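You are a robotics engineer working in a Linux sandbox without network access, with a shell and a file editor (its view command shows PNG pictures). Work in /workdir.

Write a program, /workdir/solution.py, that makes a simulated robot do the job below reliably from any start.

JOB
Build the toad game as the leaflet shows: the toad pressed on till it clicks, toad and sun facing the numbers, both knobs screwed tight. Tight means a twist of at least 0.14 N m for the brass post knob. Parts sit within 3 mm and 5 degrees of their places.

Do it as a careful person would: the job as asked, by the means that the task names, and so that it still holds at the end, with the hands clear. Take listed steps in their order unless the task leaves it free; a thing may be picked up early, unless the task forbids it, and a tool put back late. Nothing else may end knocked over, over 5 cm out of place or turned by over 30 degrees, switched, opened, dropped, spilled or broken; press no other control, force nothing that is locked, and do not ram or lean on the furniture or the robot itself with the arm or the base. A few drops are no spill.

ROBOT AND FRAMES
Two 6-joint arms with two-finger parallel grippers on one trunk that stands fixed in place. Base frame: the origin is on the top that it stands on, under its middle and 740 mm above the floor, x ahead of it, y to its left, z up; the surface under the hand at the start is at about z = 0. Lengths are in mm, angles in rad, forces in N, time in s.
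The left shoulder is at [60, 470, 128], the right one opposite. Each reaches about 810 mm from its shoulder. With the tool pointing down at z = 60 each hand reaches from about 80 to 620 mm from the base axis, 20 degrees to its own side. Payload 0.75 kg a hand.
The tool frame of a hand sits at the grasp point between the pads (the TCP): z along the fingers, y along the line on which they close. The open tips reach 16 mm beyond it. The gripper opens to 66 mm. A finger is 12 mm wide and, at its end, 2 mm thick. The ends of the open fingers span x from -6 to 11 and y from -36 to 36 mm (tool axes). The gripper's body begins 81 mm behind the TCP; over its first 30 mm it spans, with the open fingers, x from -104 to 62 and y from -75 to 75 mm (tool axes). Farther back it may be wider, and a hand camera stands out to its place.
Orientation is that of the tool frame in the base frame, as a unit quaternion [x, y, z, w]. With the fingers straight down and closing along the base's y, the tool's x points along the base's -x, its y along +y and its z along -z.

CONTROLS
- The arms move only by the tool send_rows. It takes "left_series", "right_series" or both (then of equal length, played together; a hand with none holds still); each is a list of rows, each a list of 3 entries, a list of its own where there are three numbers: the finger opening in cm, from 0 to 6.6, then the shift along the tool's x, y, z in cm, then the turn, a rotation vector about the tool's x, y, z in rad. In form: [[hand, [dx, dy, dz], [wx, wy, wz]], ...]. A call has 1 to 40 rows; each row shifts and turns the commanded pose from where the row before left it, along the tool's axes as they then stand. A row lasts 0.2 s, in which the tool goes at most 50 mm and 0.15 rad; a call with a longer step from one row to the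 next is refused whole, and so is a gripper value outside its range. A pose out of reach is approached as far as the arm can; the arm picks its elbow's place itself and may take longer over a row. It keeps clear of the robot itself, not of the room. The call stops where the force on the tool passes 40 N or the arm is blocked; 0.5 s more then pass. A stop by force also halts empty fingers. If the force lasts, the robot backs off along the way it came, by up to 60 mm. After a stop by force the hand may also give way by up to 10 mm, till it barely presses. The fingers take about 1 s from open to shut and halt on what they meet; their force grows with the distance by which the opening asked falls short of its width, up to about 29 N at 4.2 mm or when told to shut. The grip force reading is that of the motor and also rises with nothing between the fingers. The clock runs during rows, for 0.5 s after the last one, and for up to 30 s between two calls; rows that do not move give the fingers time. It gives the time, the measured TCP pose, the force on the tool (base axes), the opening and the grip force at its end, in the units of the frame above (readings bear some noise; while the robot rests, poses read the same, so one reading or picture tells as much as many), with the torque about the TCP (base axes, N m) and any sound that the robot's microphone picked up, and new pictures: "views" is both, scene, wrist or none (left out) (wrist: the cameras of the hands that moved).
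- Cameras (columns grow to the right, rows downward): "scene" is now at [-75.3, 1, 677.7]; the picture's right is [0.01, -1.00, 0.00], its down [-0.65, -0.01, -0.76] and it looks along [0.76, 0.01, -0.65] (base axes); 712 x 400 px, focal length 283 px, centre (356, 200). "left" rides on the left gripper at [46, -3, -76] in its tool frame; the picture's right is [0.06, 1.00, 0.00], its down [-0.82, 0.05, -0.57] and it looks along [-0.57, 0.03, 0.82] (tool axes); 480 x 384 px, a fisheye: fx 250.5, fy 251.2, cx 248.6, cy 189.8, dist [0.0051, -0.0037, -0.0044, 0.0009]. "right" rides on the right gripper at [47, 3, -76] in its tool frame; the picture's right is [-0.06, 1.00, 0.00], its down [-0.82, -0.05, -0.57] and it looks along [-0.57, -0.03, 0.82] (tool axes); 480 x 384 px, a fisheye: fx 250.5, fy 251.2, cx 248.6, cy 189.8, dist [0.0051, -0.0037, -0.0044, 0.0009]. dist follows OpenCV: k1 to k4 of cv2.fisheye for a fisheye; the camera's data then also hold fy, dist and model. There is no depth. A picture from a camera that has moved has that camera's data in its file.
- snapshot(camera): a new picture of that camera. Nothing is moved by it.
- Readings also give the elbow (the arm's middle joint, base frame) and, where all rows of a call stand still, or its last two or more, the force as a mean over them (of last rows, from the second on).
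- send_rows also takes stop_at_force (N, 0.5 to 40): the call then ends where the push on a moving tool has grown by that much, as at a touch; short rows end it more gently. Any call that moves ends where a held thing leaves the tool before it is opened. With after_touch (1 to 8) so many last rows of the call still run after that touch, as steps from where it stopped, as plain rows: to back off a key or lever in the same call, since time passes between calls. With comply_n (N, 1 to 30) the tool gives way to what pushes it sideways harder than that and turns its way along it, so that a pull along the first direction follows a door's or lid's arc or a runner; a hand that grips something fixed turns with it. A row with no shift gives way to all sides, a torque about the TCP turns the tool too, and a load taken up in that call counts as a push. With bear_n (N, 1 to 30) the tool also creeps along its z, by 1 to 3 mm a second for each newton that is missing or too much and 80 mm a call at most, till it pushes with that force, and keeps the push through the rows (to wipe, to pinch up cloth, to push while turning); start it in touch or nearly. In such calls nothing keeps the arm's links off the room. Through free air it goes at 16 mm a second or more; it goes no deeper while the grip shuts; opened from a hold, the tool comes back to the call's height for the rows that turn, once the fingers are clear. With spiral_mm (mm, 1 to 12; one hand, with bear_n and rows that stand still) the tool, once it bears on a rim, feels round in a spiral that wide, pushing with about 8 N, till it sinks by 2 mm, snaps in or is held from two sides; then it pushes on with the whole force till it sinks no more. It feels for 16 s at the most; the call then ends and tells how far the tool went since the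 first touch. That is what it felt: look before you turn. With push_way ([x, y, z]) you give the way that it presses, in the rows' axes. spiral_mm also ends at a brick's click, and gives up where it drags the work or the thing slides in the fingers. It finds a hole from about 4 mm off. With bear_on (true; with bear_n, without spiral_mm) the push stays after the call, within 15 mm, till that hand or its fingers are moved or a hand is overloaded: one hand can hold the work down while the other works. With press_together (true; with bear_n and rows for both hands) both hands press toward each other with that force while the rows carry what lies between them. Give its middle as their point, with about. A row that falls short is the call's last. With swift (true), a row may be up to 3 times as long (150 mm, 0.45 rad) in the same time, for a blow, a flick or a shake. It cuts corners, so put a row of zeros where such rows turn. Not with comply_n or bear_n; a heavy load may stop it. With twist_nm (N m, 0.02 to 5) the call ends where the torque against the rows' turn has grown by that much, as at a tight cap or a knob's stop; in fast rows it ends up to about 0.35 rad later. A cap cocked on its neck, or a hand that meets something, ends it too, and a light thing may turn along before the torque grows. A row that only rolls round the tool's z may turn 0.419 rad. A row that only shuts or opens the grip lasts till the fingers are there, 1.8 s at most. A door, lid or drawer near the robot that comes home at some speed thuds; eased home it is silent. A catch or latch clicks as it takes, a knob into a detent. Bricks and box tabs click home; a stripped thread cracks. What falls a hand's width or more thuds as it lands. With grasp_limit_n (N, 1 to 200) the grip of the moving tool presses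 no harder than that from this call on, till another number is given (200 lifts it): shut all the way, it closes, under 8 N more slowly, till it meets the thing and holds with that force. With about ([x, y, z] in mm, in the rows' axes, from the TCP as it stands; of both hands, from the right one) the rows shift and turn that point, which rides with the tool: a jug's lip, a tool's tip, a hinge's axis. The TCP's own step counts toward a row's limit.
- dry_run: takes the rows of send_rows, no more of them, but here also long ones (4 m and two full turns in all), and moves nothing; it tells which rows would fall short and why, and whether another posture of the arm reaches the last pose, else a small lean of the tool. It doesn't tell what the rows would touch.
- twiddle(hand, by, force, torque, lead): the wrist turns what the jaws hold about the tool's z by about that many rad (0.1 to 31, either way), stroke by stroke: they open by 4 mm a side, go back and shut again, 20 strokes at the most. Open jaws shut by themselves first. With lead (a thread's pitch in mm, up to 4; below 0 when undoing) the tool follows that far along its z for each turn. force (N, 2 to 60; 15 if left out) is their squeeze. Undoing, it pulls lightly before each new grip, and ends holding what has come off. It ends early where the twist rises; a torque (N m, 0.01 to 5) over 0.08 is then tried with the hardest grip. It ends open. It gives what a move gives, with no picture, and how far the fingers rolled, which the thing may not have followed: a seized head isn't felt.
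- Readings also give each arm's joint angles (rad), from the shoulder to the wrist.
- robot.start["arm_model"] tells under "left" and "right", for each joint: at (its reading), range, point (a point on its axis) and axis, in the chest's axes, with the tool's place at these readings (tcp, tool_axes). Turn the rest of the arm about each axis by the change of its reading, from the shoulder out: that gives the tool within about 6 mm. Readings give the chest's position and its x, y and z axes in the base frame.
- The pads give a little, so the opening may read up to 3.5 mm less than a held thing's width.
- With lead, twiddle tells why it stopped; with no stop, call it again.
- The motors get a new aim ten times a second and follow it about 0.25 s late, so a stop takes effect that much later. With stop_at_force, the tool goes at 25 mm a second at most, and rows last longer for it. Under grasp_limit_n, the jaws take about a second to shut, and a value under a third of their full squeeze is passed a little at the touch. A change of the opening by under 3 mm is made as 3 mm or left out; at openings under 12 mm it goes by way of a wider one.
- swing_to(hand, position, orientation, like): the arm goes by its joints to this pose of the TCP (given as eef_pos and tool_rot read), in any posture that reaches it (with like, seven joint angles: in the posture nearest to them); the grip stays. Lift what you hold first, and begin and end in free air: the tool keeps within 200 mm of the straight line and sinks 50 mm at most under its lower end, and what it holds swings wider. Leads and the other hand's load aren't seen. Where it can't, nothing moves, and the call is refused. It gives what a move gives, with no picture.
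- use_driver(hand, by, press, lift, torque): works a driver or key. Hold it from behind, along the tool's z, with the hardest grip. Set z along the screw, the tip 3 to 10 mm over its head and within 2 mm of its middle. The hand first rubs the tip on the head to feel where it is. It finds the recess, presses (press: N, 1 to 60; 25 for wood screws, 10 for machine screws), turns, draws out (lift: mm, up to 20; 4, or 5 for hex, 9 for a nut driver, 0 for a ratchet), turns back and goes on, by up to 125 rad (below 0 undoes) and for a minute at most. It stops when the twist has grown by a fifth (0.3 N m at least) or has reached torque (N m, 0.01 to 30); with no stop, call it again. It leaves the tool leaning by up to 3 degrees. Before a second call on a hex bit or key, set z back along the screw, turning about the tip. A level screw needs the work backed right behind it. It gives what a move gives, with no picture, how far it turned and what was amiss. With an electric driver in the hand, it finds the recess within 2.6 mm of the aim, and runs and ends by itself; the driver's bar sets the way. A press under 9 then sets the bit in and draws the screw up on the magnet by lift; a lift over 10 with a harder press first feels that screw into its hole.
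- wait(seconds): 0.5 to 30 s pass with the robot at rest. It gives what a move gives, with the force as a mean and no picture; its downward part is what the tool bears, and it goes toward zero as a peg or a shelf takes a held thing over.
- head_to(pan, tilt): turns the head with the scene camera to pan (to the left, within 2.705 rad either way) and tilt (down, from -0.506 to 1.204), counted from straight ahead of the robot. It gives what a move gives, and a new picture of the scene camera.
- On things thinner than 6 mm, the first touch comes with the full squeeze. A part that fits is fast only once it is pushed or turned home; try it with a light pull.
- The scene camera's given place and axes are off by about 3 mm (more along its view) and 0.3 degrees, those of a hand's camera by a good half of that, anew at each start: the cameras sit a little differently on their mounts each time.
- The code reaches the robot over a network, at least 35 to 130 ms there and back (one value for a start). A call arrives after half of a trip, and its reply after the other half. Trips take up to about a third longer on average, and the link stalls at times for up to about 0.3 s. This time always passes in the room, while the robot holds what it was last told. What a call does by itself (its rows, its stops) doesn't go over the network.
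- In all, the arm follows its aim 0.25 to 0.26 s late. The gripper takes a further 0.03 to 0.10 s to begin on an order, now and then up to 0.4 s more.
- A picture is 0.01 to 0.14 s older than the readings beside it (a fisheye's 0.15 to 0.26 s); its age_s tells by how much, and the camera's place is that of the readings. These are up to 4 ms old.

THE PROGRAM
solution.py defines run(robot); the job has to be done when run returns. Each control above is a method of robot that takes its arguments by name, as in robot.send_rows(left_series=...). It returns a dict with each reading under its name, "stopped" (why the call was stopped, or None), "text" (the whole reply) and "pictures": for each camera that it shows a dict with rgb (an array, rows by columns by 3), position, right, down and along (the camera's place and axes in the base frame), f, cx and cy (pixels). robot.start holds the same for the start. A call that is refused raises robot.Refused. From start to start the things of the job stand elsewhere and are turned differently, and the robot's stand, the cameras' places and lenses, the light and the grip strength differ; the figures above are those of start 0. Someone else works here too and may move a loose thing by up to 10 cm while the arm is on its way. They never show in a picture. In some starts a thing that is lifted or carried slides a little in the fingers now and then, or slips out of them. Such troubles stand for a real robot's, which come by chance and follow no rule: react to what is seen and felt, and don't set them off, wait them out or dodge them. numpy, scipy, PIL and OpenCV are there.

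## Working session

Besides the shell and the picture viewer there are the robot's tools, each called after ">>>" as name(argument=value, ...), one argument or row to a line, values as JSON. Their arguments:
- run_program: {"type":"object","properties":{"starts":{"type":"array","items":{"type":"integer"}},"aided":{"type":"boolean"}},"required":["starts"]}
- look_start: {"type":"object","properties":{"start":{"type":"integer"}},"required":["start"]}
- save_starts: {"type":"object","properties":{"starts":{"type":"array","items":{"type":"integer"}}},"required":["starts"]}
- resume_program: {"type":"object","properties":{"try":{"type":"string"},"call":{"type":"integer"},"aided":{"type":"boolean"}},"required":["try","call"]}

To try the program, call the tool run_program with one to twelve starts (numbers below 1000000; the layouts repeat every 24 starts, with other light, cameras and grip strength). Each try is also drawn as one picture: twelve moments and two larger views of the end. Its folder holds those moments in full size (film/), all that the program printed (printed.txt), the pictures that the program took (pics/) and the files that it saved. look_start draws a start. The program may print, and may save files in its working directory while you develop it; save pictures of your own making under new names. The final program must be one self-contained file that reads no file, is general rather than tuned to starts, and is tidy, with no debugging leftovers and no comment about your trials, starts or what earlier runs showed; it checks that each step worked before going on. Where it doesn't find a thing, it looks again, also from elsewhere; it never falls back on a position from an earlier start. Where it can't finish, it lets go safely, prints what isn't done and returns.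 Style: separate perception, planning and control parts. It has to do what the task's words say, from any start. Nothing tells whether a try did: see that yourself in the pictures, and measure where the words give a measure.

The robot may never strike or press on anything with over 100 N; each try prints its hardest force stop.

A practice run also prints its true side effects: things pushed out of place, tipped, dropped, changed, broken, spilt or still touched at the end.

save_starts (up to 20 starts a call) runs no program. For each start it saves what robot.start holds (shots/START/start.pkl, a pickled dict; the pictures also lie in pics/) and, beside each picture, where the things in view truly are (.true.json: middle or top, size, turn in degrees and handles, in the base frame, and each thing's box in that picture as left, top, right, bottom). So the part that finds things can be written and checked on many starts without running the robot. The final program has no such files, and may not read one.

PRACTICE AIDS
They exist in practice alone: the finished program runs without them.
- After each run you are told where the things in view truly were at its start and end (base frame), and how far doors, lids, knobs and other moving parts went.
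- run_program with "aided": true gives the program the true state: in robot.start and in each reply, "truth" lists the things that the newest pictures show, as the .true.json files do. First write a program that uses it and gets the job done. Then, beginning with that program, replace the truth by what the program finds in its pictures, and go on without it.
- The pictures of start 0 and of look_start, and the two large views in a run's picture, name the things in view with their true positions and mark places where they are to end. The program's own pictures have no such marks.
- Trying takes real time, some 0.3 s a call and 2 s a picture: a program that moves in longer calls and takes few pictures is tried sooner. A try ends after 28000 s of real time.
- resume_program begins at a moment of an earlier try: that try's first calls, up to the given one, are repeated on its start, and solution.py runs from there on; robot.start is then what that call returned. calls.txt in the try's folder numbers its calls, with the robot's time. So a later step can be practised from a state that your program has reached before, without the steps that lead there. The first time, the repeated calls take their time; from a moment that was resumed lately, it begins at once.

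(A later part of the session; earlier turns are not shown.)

```bash
cd /workdir; cut -c1-210 runs/037_start115/log.txt | head -230
```

```text
[0 0 0] ===== g ()
[0 0 0] CHECKPOINT
[44 140 154] search toad True (601.1 -260.3 5.0 | 0.0 0.0 88.1) [0.83 0.9 ]
[44 140 156] search wheel True (626.8 -360.2 5.0 | 0.0 0.0 -7.8) [0.86 0.9 ]
[44 140 157] search knob True (616.3 -408.2 5.0 | 0.0 0.0 -0.1) [0.85 0.81]
[44 140 158] search knob True (684.4 -506.4 0.0 | 0.0 0.0 -0.1) [0.83 0.87]
[48 158 177] search bridge True (640.6 196.4 5.0 | 0.0 0.0 90.5) [0.74 0.97]
[48 158 182] search bridge True (642.4 314.6 2.0 | 1.0 2.6 87.4) [0.76 0.93]
[48 158 182]   true cabinet [541.0, -39.0, 59.0] -165.0 0 [0.0, 117.0] believed (547.0 -40.1 0.0 | -0.0 0.0 -165.1) [547. -40.  58.]
[48 158 182]   true deck [447.0, -337.0, 40.0] 88.0 0 [23.0, 57.0] believed (453.4 -338.1 23.0 | -0.0 -0.0 88.0) [ 453. -338.   40.]
[48 158 182]   true deck tray [497.0, -339.0, 12.0] 88.0 0 [0.0, 23.0] believed (501.0 -339.6 0.0 | -0.0 -0.0 88.1) [ 501. -340.   12.]
[48 158 182]   true board tray [520.0, 255.0, 10.0] 90.0 0 [0.0, 19.0] believed (524.8 259.7 -0.0 | 0.0 -0.0 90.0) [525. 260.   9.]
[48 158 182]   true sun board [398.0, 255.0, 58.0] 90.0 0 [5.0, 111.0] believed (400.9 259.2 5.0 | 0.0 -0.0 89.5) [401. 259.  58.]
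[48 158 182]   true side board [444.0, 255.0, 32.0] 90.0 0 [5.0, 59.0] believed (448.1 258.8 5.0 | 0.0 -0.0 89.9) [448. 259.  32.]
[48 158 182]   true side board [490.0, 255.0, 32.0] 90.0 0 [5.0, 59.0] believed (494.7 258.6 5.0 | 0.0 -0.0 89.9) [495. 259.  32.]
[48 158 182]   true divider [536.0, 255.0, 28.0] 90.0 0 [5.0, 51.0] believed (541.1 258.5 5.0 | 0.0 -0.0 89.9) [541. 259.  28.]
[48 158 182]   true divider [582.0, 255.0, 28.0] 90.0 0 [5.0, 51.0] believed (588.1 258.5 5.0 | 0.0 -0.0 89.9) [588. 259.  28.]
[48 158 182]   true toad [599.0, -261.0, 34.0] 88.0 0 [5.0, 62.0] believed (601.1 -260.3 5.0 | 0.0 0.0 88.1) [ 604. -260.   33.]
[48 158 182]   true wheel [620.0, -361.0, 16.0] -8.0 0 [5.0, 27.0] believed (626.8 -360.2 5.0 | 0.0 0.0 -7.8) [ 627. -360.   16.]
[48 158 182]   true knob [609.0, -408.0, 14.0] 88.0 0 [5.0, 24.0] believed (616.3 -408.2 5.0 | 0.0 0.0 -0.1) [ 616. -408.   14.]
[48 158 182]   true knob [676.0, -505.0, 9.0] -40.0 0 [0.0, 19.0] believed (684.4 -506.4 0.0 | 0.0 0.0 -0.1) [ 684. -506.    9.]
[48 158 182]   true bridge [635.0, 195.0, 23.0] 90.0 0 [5.0, 42.0] believed (640.6 196.4 5.0 | 0.0 0.0 90.5) [641. 196.  23.]
[48 158 182]   true bridge [635.0, 315.0, 23.0] 90.0 0 [5.0, 42.0] believed (642.4 314.6 2.0 | 1.0 2.6 87.4) [643. 315.  20.]
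[48 158 182] ===== set_cabinet ()
[48 158 182] CHECKPOINT
[49 158 190] table [('cabinet', 0.92), ('deck tray', 0.92), ('leaflet', 0.72), ('board tray', 0.94)]
[49 158 191] pull 24 (505.0 -39.9 0.0 | 0.0 0.0 118.3) goal (430.0 -39.9 0.0 | 0.0 0.0 90.0) crowd 8 ['(121.9 -98.0 94.5 | 180.0 20.0 -0.0)', '(122.0 100.1 94.3 | 180.0 35.0 90.0)']
[59 192 211] fingers 0 [23.9, 23.9]
[64 203 233] find_near cabinet True (514.8 -30.2 0.0 | 0.0 0.0 125.7) [0.86 0.74]
[64 203 234] pull 18 (430.0 -39.9 0.0 | 0.0 0.0 90.0) goal (430.0 -39.9 0.0 | 0.0 0.0 90.0) crowd 1 ['(122.0 101.0 94.0 | -180.0 0.0 -90.0)', '(-119.0 98.0 94.0 | 180.0 0.0 180.0)']
[74 225 251] fingers 0 [23.9, 23.9]
[79 233 262] find_near cabinet True (423.9 -36.0 0.0 | 0.0 0.0 91.3) [0.92 0.73]
[79 233 262] ===== build_in divider
[79 233 262] CHECKPOINT
[80 233 264] table [('cabinet', 0.92), ('deck tray', 0.91), ('leaflet', 0.73), ('board tray', 0.9)]
[80 233 264] ROUTE divider left fit 2.9 pad[ 0  0 34] lean30 w6 (423.4 -1.1 10.0 | 0.0 0.0 -178.7) None
[80 233 264] ROUTE divider left hand over 12.4 pad[30  0 34] lean30 w6 (398.1 -0.5 178.5 | -20.8 -0.4 85.5) pad[-15   0  34] lean30 w6
[80 233 264] ROUTE divider left fit 3.4 pad[ 0  0 34] lean30 w6 (423.4 -1.1 10.0 | 0.0 0.0 -178.7) None
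[80 233 265] ROUTE divider left hand over 12.8 pad[30  0 34] lean30 w6 (398.1 -0.5 178.5 | -20.8 -0.4 85.5) pad[-15   0  34] lean30 w6
[80 233 265] ROUTE divider left fit 2.9 pad[ 0  0 34] lean30 w6 (423.4 -1.1 10.0 | 0.0 0.0 -178.7) None
[85 248 275] sight divider True [0.96 0.69] (547.7 266.0 5.0 | 0.0 -0.0 89.9) 
[88 251 278] sight divider True [0.97 0.74] (547.4 265.9 5.0 | 0.0 0.0 89.2) 
[90 254 281] fingers 0 [4.9]
[93 256 285] sight divider True [0.94 0.75] (547.0 266.8 31.3 | 0.1 0.6 88.7) 
[93 256 285] ROUTE divider left fit 2.5 pad[ 0 -1 34] lean29 w5 (423.4 -1.1 10.0 | 0.0 0.0 -178.7) None
[98 274 307] sight divider True [0.95 0.89] (422.8 -1.9 73.3 | -0.3 -0.9 -178.8) 
[105 285 325] in hand (-0.03 -1.75 -1.26 | -0.01 0.29 0.01)
[105 285 325] sight divider True [0.9  0.94] (423.5 -1.8 74.0 | -0.3 0.1 -178.6) 
[105 285 325] observed 3 x -0.5..-0.5 y 1.4..1.8 z 63.8..64.1 (1.68 0.92 -1.32 | 0.06 -0.04 0.48) [0.88 0.87]
[110 291 334] watch x 0.0..0.1 y -0.7..0.5 z 50.8..51.0 | x 0.0..0.1 y -1.0..0.1 z 51.0..51.1 [0.79 0.95]
[114 295 340] watch x 0.0..0.1 y -1.0..0.1 z 51.0..51.1 | x -0.4..-0.3 y -1.0..0.1 z 51.7..52.9 [0.49 0.9 ]
[121 301 352] in hand (-0.16 -2.72 -1.73 | -0.53 0.26 -0.04)
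[121 301 352] sight divider True [0.88 0.93] (423.7 -0.2 61.4 | 1.4 0.1 -178.3) 
[121 301 352] watch x -0.5..-0.5 y -0.1..0.2 z 50.8..50.9 | x -0.8..-0.8 y -0.4..0.0 z 51.2..51.7 [0.88 0.93]
[122 305 357] lowered (-0.04 -0.70 2.84 | 0.22 -0.05 -0.08) [-5.1  9.1 -1.2]
[126 307 362] watch x -1.3..-1.3 y -1.0..-0.5 z 38.4..38.6 | x -1.8..-1.7 y -0.1..0.4 z 39.8..40.1 [0.5  0.92]
[133 313 374] in hand (1.65 -1.90 -1.50 | -0.38 0.11 0.02)
[133 313 374] sight divider True [0.91 0.93] (421.6 -2.2 33.1 | 1.9 -0.3 -178.6) 
[133 313 374] watch x 0.1..0.1 y 0.3..0.8 z 23.7..23.8 | x 0.4..0.4 y -0.2..0.2 z 22.6..23.6 [0.91 0.93]
[134 316 378] lowered (-1.49 0.11 3.59 | 0.11 -0.22 -0.07) [-4.2  9.4 -0.7]
[138 318 383] watch x -0.3..-0.3 y -0.1..0.2 z 8.8..9.4 | x -0.8..-0.8 y 2.2..2.3 z 10.3..11.7 [0.49 0.87]
[139 320 386] lowered (2.97 2.05 -3.24 | -0.25 0.62 0.12) [-0.5 -2.1 14.1]
[139 320 386] INSERTED divider x -1.4..-1.4 y 1.9..2.5 z 1.0..2.7
[145 325 392] watch x -1.4..-1.4 y 1.9..2.5 z 1.0..2.7 | x -1.1..-1.1 y 1.4..1.6 z 0.6..0.8 [0.91 0.97]
[145 325 392] sight divider True [0.93 0.97] (423.5 -2.4 10.7 | 1.2 -0.0 -178.5) x -1.1..-1.1 y 1.4..1.5 z 0.6..0.8
[145 325 392]   true cabinet [419.0, -36.0, 59.0] 91.0 0 [0.0, 117.0] believed (423.3 -35.9 0.0 | 0.0 -0.0 91.5) [423. -36.  58.]
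[145 325 392]   true divider [420.0, -1.0, 33.0] -179.0 0 [10.0, 56.0] believed (422.4 -1.0 10.0 | -0.0 -0.0 -178.5) [422.  -1.  33.]
[145 325 392]   true divider [589.0, 265.0, 28.0] 90.0 0 [5.0, 51.0] believed (591.0 264.7 5.0 | -0.0 -0.0 90.7) [591. 265.  28.]
[145 325 392] ===== build_in divider
[145 325 392] CHECKPOINT
[146 325 394] table [('cabinet', 0.93), ('deck tray', 0.93), ('leaflet', 0.75), ('board tray', 0.92)]
[146 325 394] ROUTE divider left hand over 12.6 pad[30  0 34] lean30 w6 (398.1 -0.5 178.5 | -20.8 -0.4 85.5) pad[-15   0  34] lean30 w6
[151 340 404] sight divider True [0.96 0.64] (592.5 265.9 5.0 | 0.0 0.0 90.0) 
[154 343 407] sight divider True [0.96 0.77] (591.5 266.6 5.0 | 0.0 0.0 88.7) 
[158 347 411] fingers 0 [4.9]
[161 349 415] sight divider True [0.95 0.81] (592.3 267.9 30.0 | -0.7 1.1 88.8) 
[161 349 415] ROUTE divider left hand over 11.5 pad[31 -1 36] lean29 w5 (398.1 -0.5 178.5 | -20.8 -0.4 85.5) pad[-15   0  34] lean30 w6
[166 361 430] sight divider True [0.92 0.92] (396.4 -2.3 175.5 | -20.6 -2.5 86.3) 
[169 364 435] sight divider True [0.92 0.92] (397.2 -1.7 174.1 | -20.5 -4.3 86.6) 
[173 368 441] fingers 0 [4.9]
[176 372 446] ROUTE divider right fit 3.7 pad[-18   0  31] lean29 w5 (424.6 -70.0 10.0 | -0.0 -0.0 1.2) None
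[180 384 458] sight divider True [0.96 0.98] (423.2 -69.4 73.5 | 0.2 2.0 1.2) 
[187 393 471] sight divider True [0.83 0.96] (424.4 -69.6 74.8 | -0.4 2.6 1.2) 
[187 393 471] observed 3 x -0.0..0.2 y 0.9..1.5 z 61.3..68.4 (3.37 -0.13 -2.43 | -0.40 -2.51 -0.36) [0.87 0.89]
[194 400 481] watch x -1.2..-1.2 y -0.9..-0.2 z 47.1..47.6 | x -0.2..-0.2 y -2.2..-1.4 z 48.1..48.7 [0.77 0.97]
[201 405 490] watch x 0.1..0.1 y -0.5..-0.3 z 51.7..51.8 | x 0.4..0.4 y -2.0..-1.8 z 50.8..51.6 [0.76 0.97]
[208 411 500] watch x -0.6..-0.6 y -0.8..-0.4 z 49.3..49.5 | x -0.8..-0.8 y -2.9..-2.2 z 47.8..48.3 [0.75 0.95]
[209 413 503] lowered (0.49 -0.94 -0.48 | 0.44 -0.06 0.16) [-0.8 -1.8  1.7]
[213 416 508] watch x 0.1..0.1 y 1.1..1.4 z 41.5..41.8 | x 1.1..1.2 y 0.3..0.6 z 41.8..42.2 [0.78 0.98]
[220 421 518] watch x -0.4..-0.4 y 0.1..0.1 z 22.9..23.6 | x 1.1..1.1 y -1.0..-0.9 z 23.8..24.8 [0.63 0.98]
[227 426 529] watch x -0.5..-0.5 y -0.0..0.4 z 23.4..23.5 | x -0.1..-0.1 y -0.9..-0.8 z 22.7..23.1 [0.84 0.99]
[228 429 532] lowered (2.03 -0.93 -1.08 | 0.07 0.10 0.17) [0.3 0.1 3.2]
[232 431 538] watch x 1.2..1.2 y 0.8..1.1 z 14.9..15.2 | x 1.6..1.6 y 0.3..0.5 z 15.2..15.6 [0.78 0.99]
[233 433 541] lowered (3.52 -1.76 -3.44 | 0.12 -0.05 0.28) [ 0.  -1.6 12.1]
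[233 433 541] INSERTED divider x 1.1..1.1 y 1.5..2.0 z 2.2..2.4
[239 438 550] watch x 1.1..1.1 y 1.5..2.0 z 2.2..2.4 | x 0.9..0.9 y 0.4..0.6 z -0.4..0.1 [0.91 0.99]
[239 438 551] sight divider True [0.91 0.98] (424.6 -69.2 9.8 | -0.2 0.2 0.8) x 0.9..0.9 y 0.4..0.6 z -0.5..0.1
[239 438 551]   true cabinet [419.0, -36.0, 59.0] 91.0 0 [0.0, 117.0] believed (423.2 -34.7 0.0 | -0.0 0.0 90.9) [423. -35.  58.]
[239 438 551]   true divider [420.0, -1.0, 33.0] -179.0 0 [10.0, 56.0] believed (422.7 0.2 10.1 | 0.0 -0.0 -179.2) [423.   0.  33.]
[239 438 551]   true divider [421.0, -70.0, 33.0] 1.0 0 [10.0, 56.0] believed (423.7 -69.7 10.0 | -0.0 -0.0 0.9) [424. -70.  33.]
[239 438 551] ===== build_in deck
[239 438 551] CHECKPOINT
[240 438 553] table [('cabinet', 0.93), ('deck tray', 0.91), ('leaflet', 0.77), ('board tray', 0.92)]
[240 438 554] ROUTE deck right fit 3.0 pad[ 0 30 19] lean22 w14 (423.7 -35.4 58.0 | -0.0 -0.0 91.3) None
[245 452 566] sight deck True [0.89 0.99] (452.8 -337.9 23.0 | -0.0 0.0 87.9) 
[248 455 569] sight deck True [0.91 0.99] (451.9 -337.9 23.0 | 0.0 0.0 88.1) 
[250 458 573] fingers 0 [13.4]
[253 461 577] sight deck True [0.93 0.98] (455.6 -337.3 50.3 | -0.7 0.1 87.8) 
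[253 461 577] ROUTE deck right fit 1.3 pad[ 0 30 19] lean23 w13 (423.7 -35.4 58.0 | 0.0 0.0 91.3) None
[257 472 597] sight deck True [0.94 0.98] (421.2 -35.2 118.8 | 0.1 0.2 91.3) 
[263 481 614] sight deck True [0.82 0.97] (423.2 -34.3 118.8 | -0.1 0.2 91.0) 
[263 481 615] observed 3 x 1.4..1.5 y 1.0..1.1 z 60.2..61.4 (1.09 -0.22 0.67 | -0.04 0.09 0.16) [0.87 0.74]
[270 488 628] watch x -0.0..0.6 y -2.1..-1.3 z 52.1..52.5 | x -0.2..0.5 y -3.4..-2.4 z 53.8..54.5 [0.6  0.96]
[277 493 637] watch x -0.6..-0.6 y 0.2..0.2 z 49.3..49.8 | x -0.8..-0.4 y -0.6..-0.0 z 49.0..51.3 [0.66 0.97]
[278 496 640] lowered (-0.62 -1.36 2.76 | 0.50 -0.13 -0.13) [1.3 0.5 0.2]
[282 498 645] watch x 0.2..1.1 y 1.0..2.2 z 37.1..38.8 | x 0.4..0.9 y 0.7..1.3 z 33.6..40.2 [0.9  0.97]
[289 504 655] watch x -0.5..-0.1 y 0.4..1.0 z 7.6..9.3 | x -0.4..-0.2 y -0.4..-0.1 z 9.3..10.2 [0.86 0.94]
[290 506 659] lowered (-0.29 -0.73 0.30 | 0.16 -0.02 0.06) [-0.3 -1.2  1.8]
[294 508 665] watch x -0.2..-0.1 y 0.8..0.8 z 0.2..0.8 | x -0.6..-0.0 y -0.6..0.2 z -0.1..0.9 [0.92 0.95]
[295 510 667] lowered (1.65 0.48 -2.36 | -0.00 0.56 0.04) [ 0.4 -1.   8.3]
[295 510 667] INSERTED deck x 0.7..0.9 y -0.5..-0.4 z -0.7..1.5
[301 514 675] watch x 0.7..0.9 y -0.5..-0.4 z -0.7..1.5 | x 0.5..0.6 y -0.3..-0.1 z 0.3..0.5 [0.92 0.97]
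[301 514 676] sight deck True [0.93 0.97] (424.7 -34.9 58.4 | -0.0 0.0 91.1) x 0.5..0.6 y -0.3..-0.1 z 0.3..0.5
[301 514 676]   true cabinet [419.0, -36.0, 59.0] 91.0 0 [0.0, 117.0] believed (424.5 -35.5 0.0 | 0.0 -0.0 91.1) [424. -35.  58.]
[301 514 676]   true deck [420.0, -35.0, 75.0] 91.0 0 [58.0, 92.0] believed (424.5 -35.5 58.0 | 0.0 -0.0 91.1) [424. -35.  75.]
[301 514 676] ===== ferry knob
[301 514 676] CHECKPOINT
[302 514 678] table [('cabinet', 0.94), ('deck tray', 0.95), ('leaflet', 0.76), ('board tray', 0.92)]
[302 514 683] ROUTE knob right rest 17.1 pad[ 2 -1 15] lean40 w25 (352.5 55.0 66.0 | 0.0 0.0 -105.0) None
[307 532 697] sight knob True [0.87 0.91] (683.1 -506.2 0.0 | -0.0 0.0 -0.2) 
[310 535 700] sight knob True [0.85 0.92] (683.1 -505.6 0.0 | -0.0 0.0 -0.2) 
[314 539 704] fingers 0 [24.8]
[317 542 709] sight knob True [0.89 0.88] (681.0 -505.2 23.1 | -0.8 -1.1 -0.3) 
[317 542 712] ROUTE knob right rest 14.0 pad[ 5 -3 15] lean38 w25 (360.0 2.5 66.0 | 0.0 0.0 135.0) None
[321 557 736] sight knob True [0.85 0.92] (360.5 0.9 90.1 | 0.3 0.3 135.4) 
[324 561 741] lowered (3.00 -0.07 -1.64 | -0.04 0.17 -0.13) [-0.9 -2.1  5.7]
[327 565 746] ROUTE knob left fit 5.2 pad[ 2 -2 12] lean0 w25 (320.1 86.7 106.0 | -0.0 0.0 1.3) None
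[332 576 755] sight knob True [0.79 0.94] (361.1 4.4 66.2 | -0.0 -0.0 135.0) 
[335 578 759] sight knob True [0.77 0.92] (361.1 4.5 66.4 | -0.0 -0.1 134.9) 
[337 581 762] fingers 0 [25.8]
[340 584 766] sight knob True [0.79 0.86] (360.8 4.7 88.7 | 0.4 0.6 135.0) 
[340 584 767] ROUTE knob left fit 0.4 pad[ 4 -3 11] lean1 w26 (320.4 87.3 106.0 | -0.0 0.0 -133.7) None
[343 590 776] sight knob True [0.85 0.92] (320.0 147.9 29.6 | -0.5 -0.7 135.3) 
[346 594 782] lowered (-0.15 1.69 -4.00 | -0.29 -0.22 -0.16) [-0.3  2.3  8.3]
[349 597 785] ===== build_in toad
[349 597 785] CHECKPOINT
[351 598 787] table [('cabinet', 0.94), ('deck tray', 0.95), ('leaflet', 0.77), ('board tray', 0.92)]
[351 598 788] ROUTE toad right fit 5.0 pad[ 0  0 14] lean30 w45 (394.5 -36.0 66.0 | 0.0 -0.0 91.4) None
[355 608 796] sight toad True [0.65 0.93] (600.0 -261.1 5.0 | 0.0 0.0 88.4) 
[358 611 799] sight toad True [0.65 0.93] (600.7 -261.3 5.0 | 0.0 0.0 88.0) 
[362 616 804] fingers 0 [41.2]
[365 618 815] in hand (-0.85 -0.03 -4.82 | -1.58 0.65 -0.05)
[365 618 815] sight toad True [0.57 0.93] (598.8 -264.1 20.0 | -0.5 2.3 87.5) 
[365 618 815] ROUTE toad right fit 2.7 pad[ 1 -2 17] lean29 w41 (394.3 -34.7 66.0 | 0.0 0.0 91.1) None
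[369 635 837] in hand (-0.89 -1.82 1.25 | -3.81 1.55 -1.73)
[369 635 837] sight toad True [0.61 0.96] (391.0 -38.0 88.9 | -0.4 3.4 89.1) 
[376 645 856] in hand (0.65 -0.42 0.45 | 0.19 -1.13 4.57)
[376 645 857] sight toad True [0.66 0.95] (391.1 -34.4 89.9 | 1.3 -0.4 93.4) 
[376 645 857] observed 3 x 0.2..2.2 y 2.0..3.8 z 22.8..24.4 (1.25 -0.55 -3.51 | -0.59 -4.95 0.65) [0.94 0.94]
[383 654 871] watch x 0.2..0.3 y 2.0..2.1 z 12.5..12.8 | x -0.2..-0.2 y 1.8..1.8 z 11.5..13.4 [0.59 0.94]
[390 660 882] watch x 0.0..0.3 y 0.7..1.0 z 14.4..14.7 | x -0.8..-0.0 y -0.2..0.6 z 14.3..14.8 [0.66 0.94]
[391 663 886] lowered (1.70 -1.48 -2.57 | 0.51 0.07 -0.06) [-1.1 -1.3  0.3]
[395 665 893] watch x 1.5..1.8 y -0.4..-0.2 z 7.9..8.3 | x -0.1..0.7 y -1.0..-0.3 z 7.5..8.4 [0.69 0.94]
[396 667 896] lowered (2.57 -0.82 -3.90 | 0.44 0.08 0.19) [-0.4 -1.7  0.7]
[396 667 896] INSERTED toad x 1.0..1.1 y -0.4..-0.3 z 1.9..2.4
[402 672 904] watch x 1.0..1.1 y -0.4..-0.3 z 1.9..2.4 | x -1.6..0.6 y -0.6..1.3 z 0.8..1.9 [0.71 0.91]
[402 672 905] sight toad True [0.71 0.91] (393.8 -34.9 67.6 | 0.9 0.5 88.1) x -2.0..0.6 y -0.9..1.5 z 0.7..2.0
[402 672 905]   true cabinet [419.0, -36.0, 59.0] 91.0 0 [0.0, 117.0] believed (423.4 -34.7 0.0 | 0.0 -0.0 91.0) [423. -35.  58.]
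[402 672 905]   true toad [394.0, -36.0, 96.0] 89.0 0 [67.0, 124.0] believed (394.1 -34.3 66.2 | -0.1 -0.1 91.0) [397. -34.  94.]
[411 684 921] REPLY send_rows None | ["right joints allow a turn about the tool's z of: [4.712, -1.222]", 'heard: snap']
[413 686 925] ===== build_in wheel
[413 686 925] CHECKPOINT
[415 688 927] table [('cabinet', 0.93), ('deck tray', 0.95), ('leaflet', 0.78), ('board tray', 0.91)]
[415 688 927] ROUTE wheel right fit 5.8 pad[ 0  0 13] lean30 w22 (468.9 -33.2 72.8 | -0.0 -0.0 -88.5) None
[419 694 933] sight wheel True [0.82 0.94] (626.9 -360.3 5.0 | -0.0 0.0 -8.6) 
[422 697 936] sight wheel True [0.85 0.94] (626.7 -360.7 5.0 | 0.0 0.0 -8.5) 
[426 701 940] fingers 0 [20.2]
[429 704 944] sight wheel True [0.87 0.93] (627.0 -362.1 28.3 | -0.0 0.9 -8.7) 
[429 704 945] ROUTE wheel right fit 3.5 pad[ 1  0 13] lean30 w20 (468.8 -33.4 72.8 | 0.0 0.0 91.5) None
[433 717 962] sight wheel True [0.91 0.94] (469.5 -34.6 106.6 | 0.6 -0.7 91.4) 
[439 724 974] sight wheel True [0.79 0.92] (469.4 -32.6 105.7 | 0.2 0.1 91.1) 
[439 724 974] observed 3 x -1.2..-1.2 y -0.1..-0.1 z 32.7..32.7 (-1.07 -0.26 -0.38 | -0.08 -0.23 -0.18) [0.93 0.95]
[446 730 985] watch x -1.1..-1.1 y 0.3..0.4 z 18.9..19.1 | x -0.6..-0.6 y -0.7..-0.5 z 19.3..19.5 [0.74 0.93]
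[447 732 988] lowered (0.70 -0.01 0.58 | -0.03 -0.32 -0.15) [ 0.4 -0.6  2.8]
[451 735 993] watch x 0.9..0.9 y -0.0..0.1 z 11.7..11.9 | x 0.9..0.9 y -0.8..-0.8 z 10.8..11.4 [0.75 0.94]
[452 737 996] lowered (2.58 0.19 -1.24 | -0.18 -0.21 0.08) [ 0.1 -0.4  4.6]
[452 737 996] INSERTED wheel x 1.6..1.6 y -0.3..-0.2 z -0.2..-0.1
[458 741 1006] watch x 1.6..1.6 y -0.3..-0.2 z -0.2..-0.1 | x 2.0..2.0 y 0.0..0.1 z 0.1..0.1 [0.85 0.91]
[458 741 1007] sight wheel True [0.85 0.91] (471.6 -30.2 73.3 | -12.2 -0.1 91.0) x 1.9..1.9 y -0.0..0.0 z 0.1..0.1
[458 741 1007]   true cabinet [419.0, -36.0, 59.0] 91.0 0 [0.0, 117.0] believed (423.3 -33.8 0.0 | -0.0 -0.0 90.9) [423. -34.  58.]
[458 741 1007]   true wheel [465.0, -32.0, 84.0] 91.0 11 [71.0, 97.0] believed (471.6 -30.2 73.3 | -12.2 -0.1 91.0) [469. -30.  84.]
[458 741 1007] ===== build_in bridge
[458 741 1007] CHECKPOINT
[459 741 1009] table [('cabinet', 0.94), ('deck tray', 0.96), ('leaflet', 0.75), ('board tray', 0.93)]
[459 741 1009] ROUTE bridge left fit 4.7 pad[ 0  0 33] lean33 w12 (466.9 37.5 66.0 | -0.0 -0.0 91.6) None
[459 741 1010] ROUTE bridge left rest 19.1 pad[ 0  0 33] lean33 w12 (332.5 265.0 0.0 | 0.0 0.0 -135.0) None
[459 741 1010] ROUTE bridge left fit 3.1 pad[ 0  0 33] lean21 w12 (466.9 37.5 66.0 | -0.0 -0.0 91.6) None
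[459 741 1011] ROUTE bridge left rest 18.3 pad[ 0  0 33] lean21 w12 (332.5 265.0 0.0 | 0.0 0.0 -135.0) None
[459 741 1011] ROUTE bridge left fit 3.1 pad[ 0  0 33] lean21 w12 (466.9 37.5 66.0 | -0.0 -0.0 91.6) None
[463 752 1019] sight bridge True [0.81 0.96] (643.8 326.6 2.5 | -0.4 1.5 89.2) 
[466 754 1022] sight bridge True [0.81 0.95] (644.2 327.0 2.0 | -0.5 2.0 89.5) 
[470 759 1026] fingers 0 [9.7]
[473 762 1031] sight bridge True [0.79 0.92] (644.9 327.8 27.2 | -0.5 3.3 87.9) 
[473 762 1031] ROUTE bridge left fit 1.5 pad[ 1 -2 32] lean20 w10 (466.6 37.2 66.0 | 0.0 0.0 91.6) None
[476 767 1040] sight bridge True [0.83 0.59] (464.4 35.5 92.3 | -1.2 -0.5 91.0) 
[483 777 1059] sight bridge True [0.79 0.64] (463.3 35.2 95.4 | -0.4 -1.8 92.7) 
[483 777 1059] observed 3 x -2.3..-1.9 y 4.1..5.6 z 27.9..30.0 (1.17 1.67 -3.47 | -0.17 0.17 0.82) [0.93 0.97]
[490 784 1073] watch x 1.2..1.3 y 0.2..0.3 z 10.0..10.3 | x 1.5..1.5 y 0.0..0.3 z 9.3..10.0 [0.67 0.63]
[496 789 1085] watch x -0.1..-0.1 y -0.4..0.0 z 12.3..12.4 | x -0.4..-0.4 y -0.4..-0.3 z 13.3..13.4 [0.72 0.61]
[497 793 1090] lowered (0.57 -0.28 -0.35 | -0.03 0.34 -0.09) [ 1.2 -1.3  2.2]
[501 795 1097] watch x -0.7..-0.7 y -0.1..-0.1 z 2.4..2.8 | x -0.3..-0.2 y -0.3..-0.1 z 1.6..1.7 [0.65 0.61]
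[502 797 1100] lowered (1.05 -1.46 -1.64 | 0.03 0.02 0.11) [ 8.3 -8.5 -0.6]
[502 797 1100] INSERTED bridge x -0.6..-0.5 y -1.0..-0.9 z -0.3..-0.3
[508 801 1110] watch x -0.6..-0.5 y -1.0..-0.9 z -0.3..-0.3 | x -0.0..0.0 y -0.6..-0.4 z -0.1..0.5 [0.83 0.69]
[508 801 1111] sight bridge True [0.82 0.69] (468.3 38.3 66.5 | -0.9 0.8 91.2) x -0.0..0.0 y -0.7..-0.4 z -0.5..0.9
[508 801 1111]   true cabinet [419.0, -36.0, 59.0] 91.0 0 [0.0, 117.0] believed (423.7 -33.8 0.0 | -0.0 -0.0 91.5) [424. -34.  58.]
[508 801 1111]   true bridge [639.0, 205.0, 23.0] 90.0 0 [5.0, 42.0] believed (644.3 208.7 5.0 | -0.0 -0.0 90.4) [644. 209.  23.]
[508 801 1111]   true bridge [464.0, 36.0, 84.0] 91.0 0 [66.0, 103.0] believed (467.8 38.3 66.3 | 0.0 -0.1 91.5) [468.  38.  85.]
[508 801 1111] ===== build_in bridge
[508 801 1111] CHECKPOINT
[509 801 1114] table [('cabinet', 0.93), ('deck tray', 0.94), ('leaflet', 0.76), ('board tray', 0.93)]
[509 801 1115] ROUTE bridge left hand over 28.5 pad[ 0  0 33] lean33 w12 (396.5 -0.4 182.9 | -20.8 -0.4 85.5) pad[-28   0   8] lean40 w15
[513 811 1121] sight bridge True [0.77 0.94] (643.3 208.1 5.0 | -0.0 0.0 90.3) 
[516 814 1125] sight bridge True [0.77 0.95] (643.4 207.2 5.0 | -0.0 0.0 89.0) 
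[518 816 1128] fingers 0 [10.4]
[521 819 1132] in hand (-0.65 2.98 5.02 | 2.24 0.93 -0.48)
[521 819 1132] sight bridge True [0.83 0.83] (640.6 207.1 34.6 | 2.7 -0.0 88.1) 
[521 819 1133] ROUTE bridge left rest 17.8 pad[ 2 -2 30] lean34 w10 (332.5 265.0 0.0 | 0.0 0.0 -135.0) None
[525 832 1152] sight bridge True [0.84 0.81] (332.6 263.7 24.3 | -0.8 -2.6 -134.6) 
[528 836 1157] lowered (0.25 -0.59 -1.72 | -0.04 0.10 -0.39) [-0.7  1.   6. ]
```

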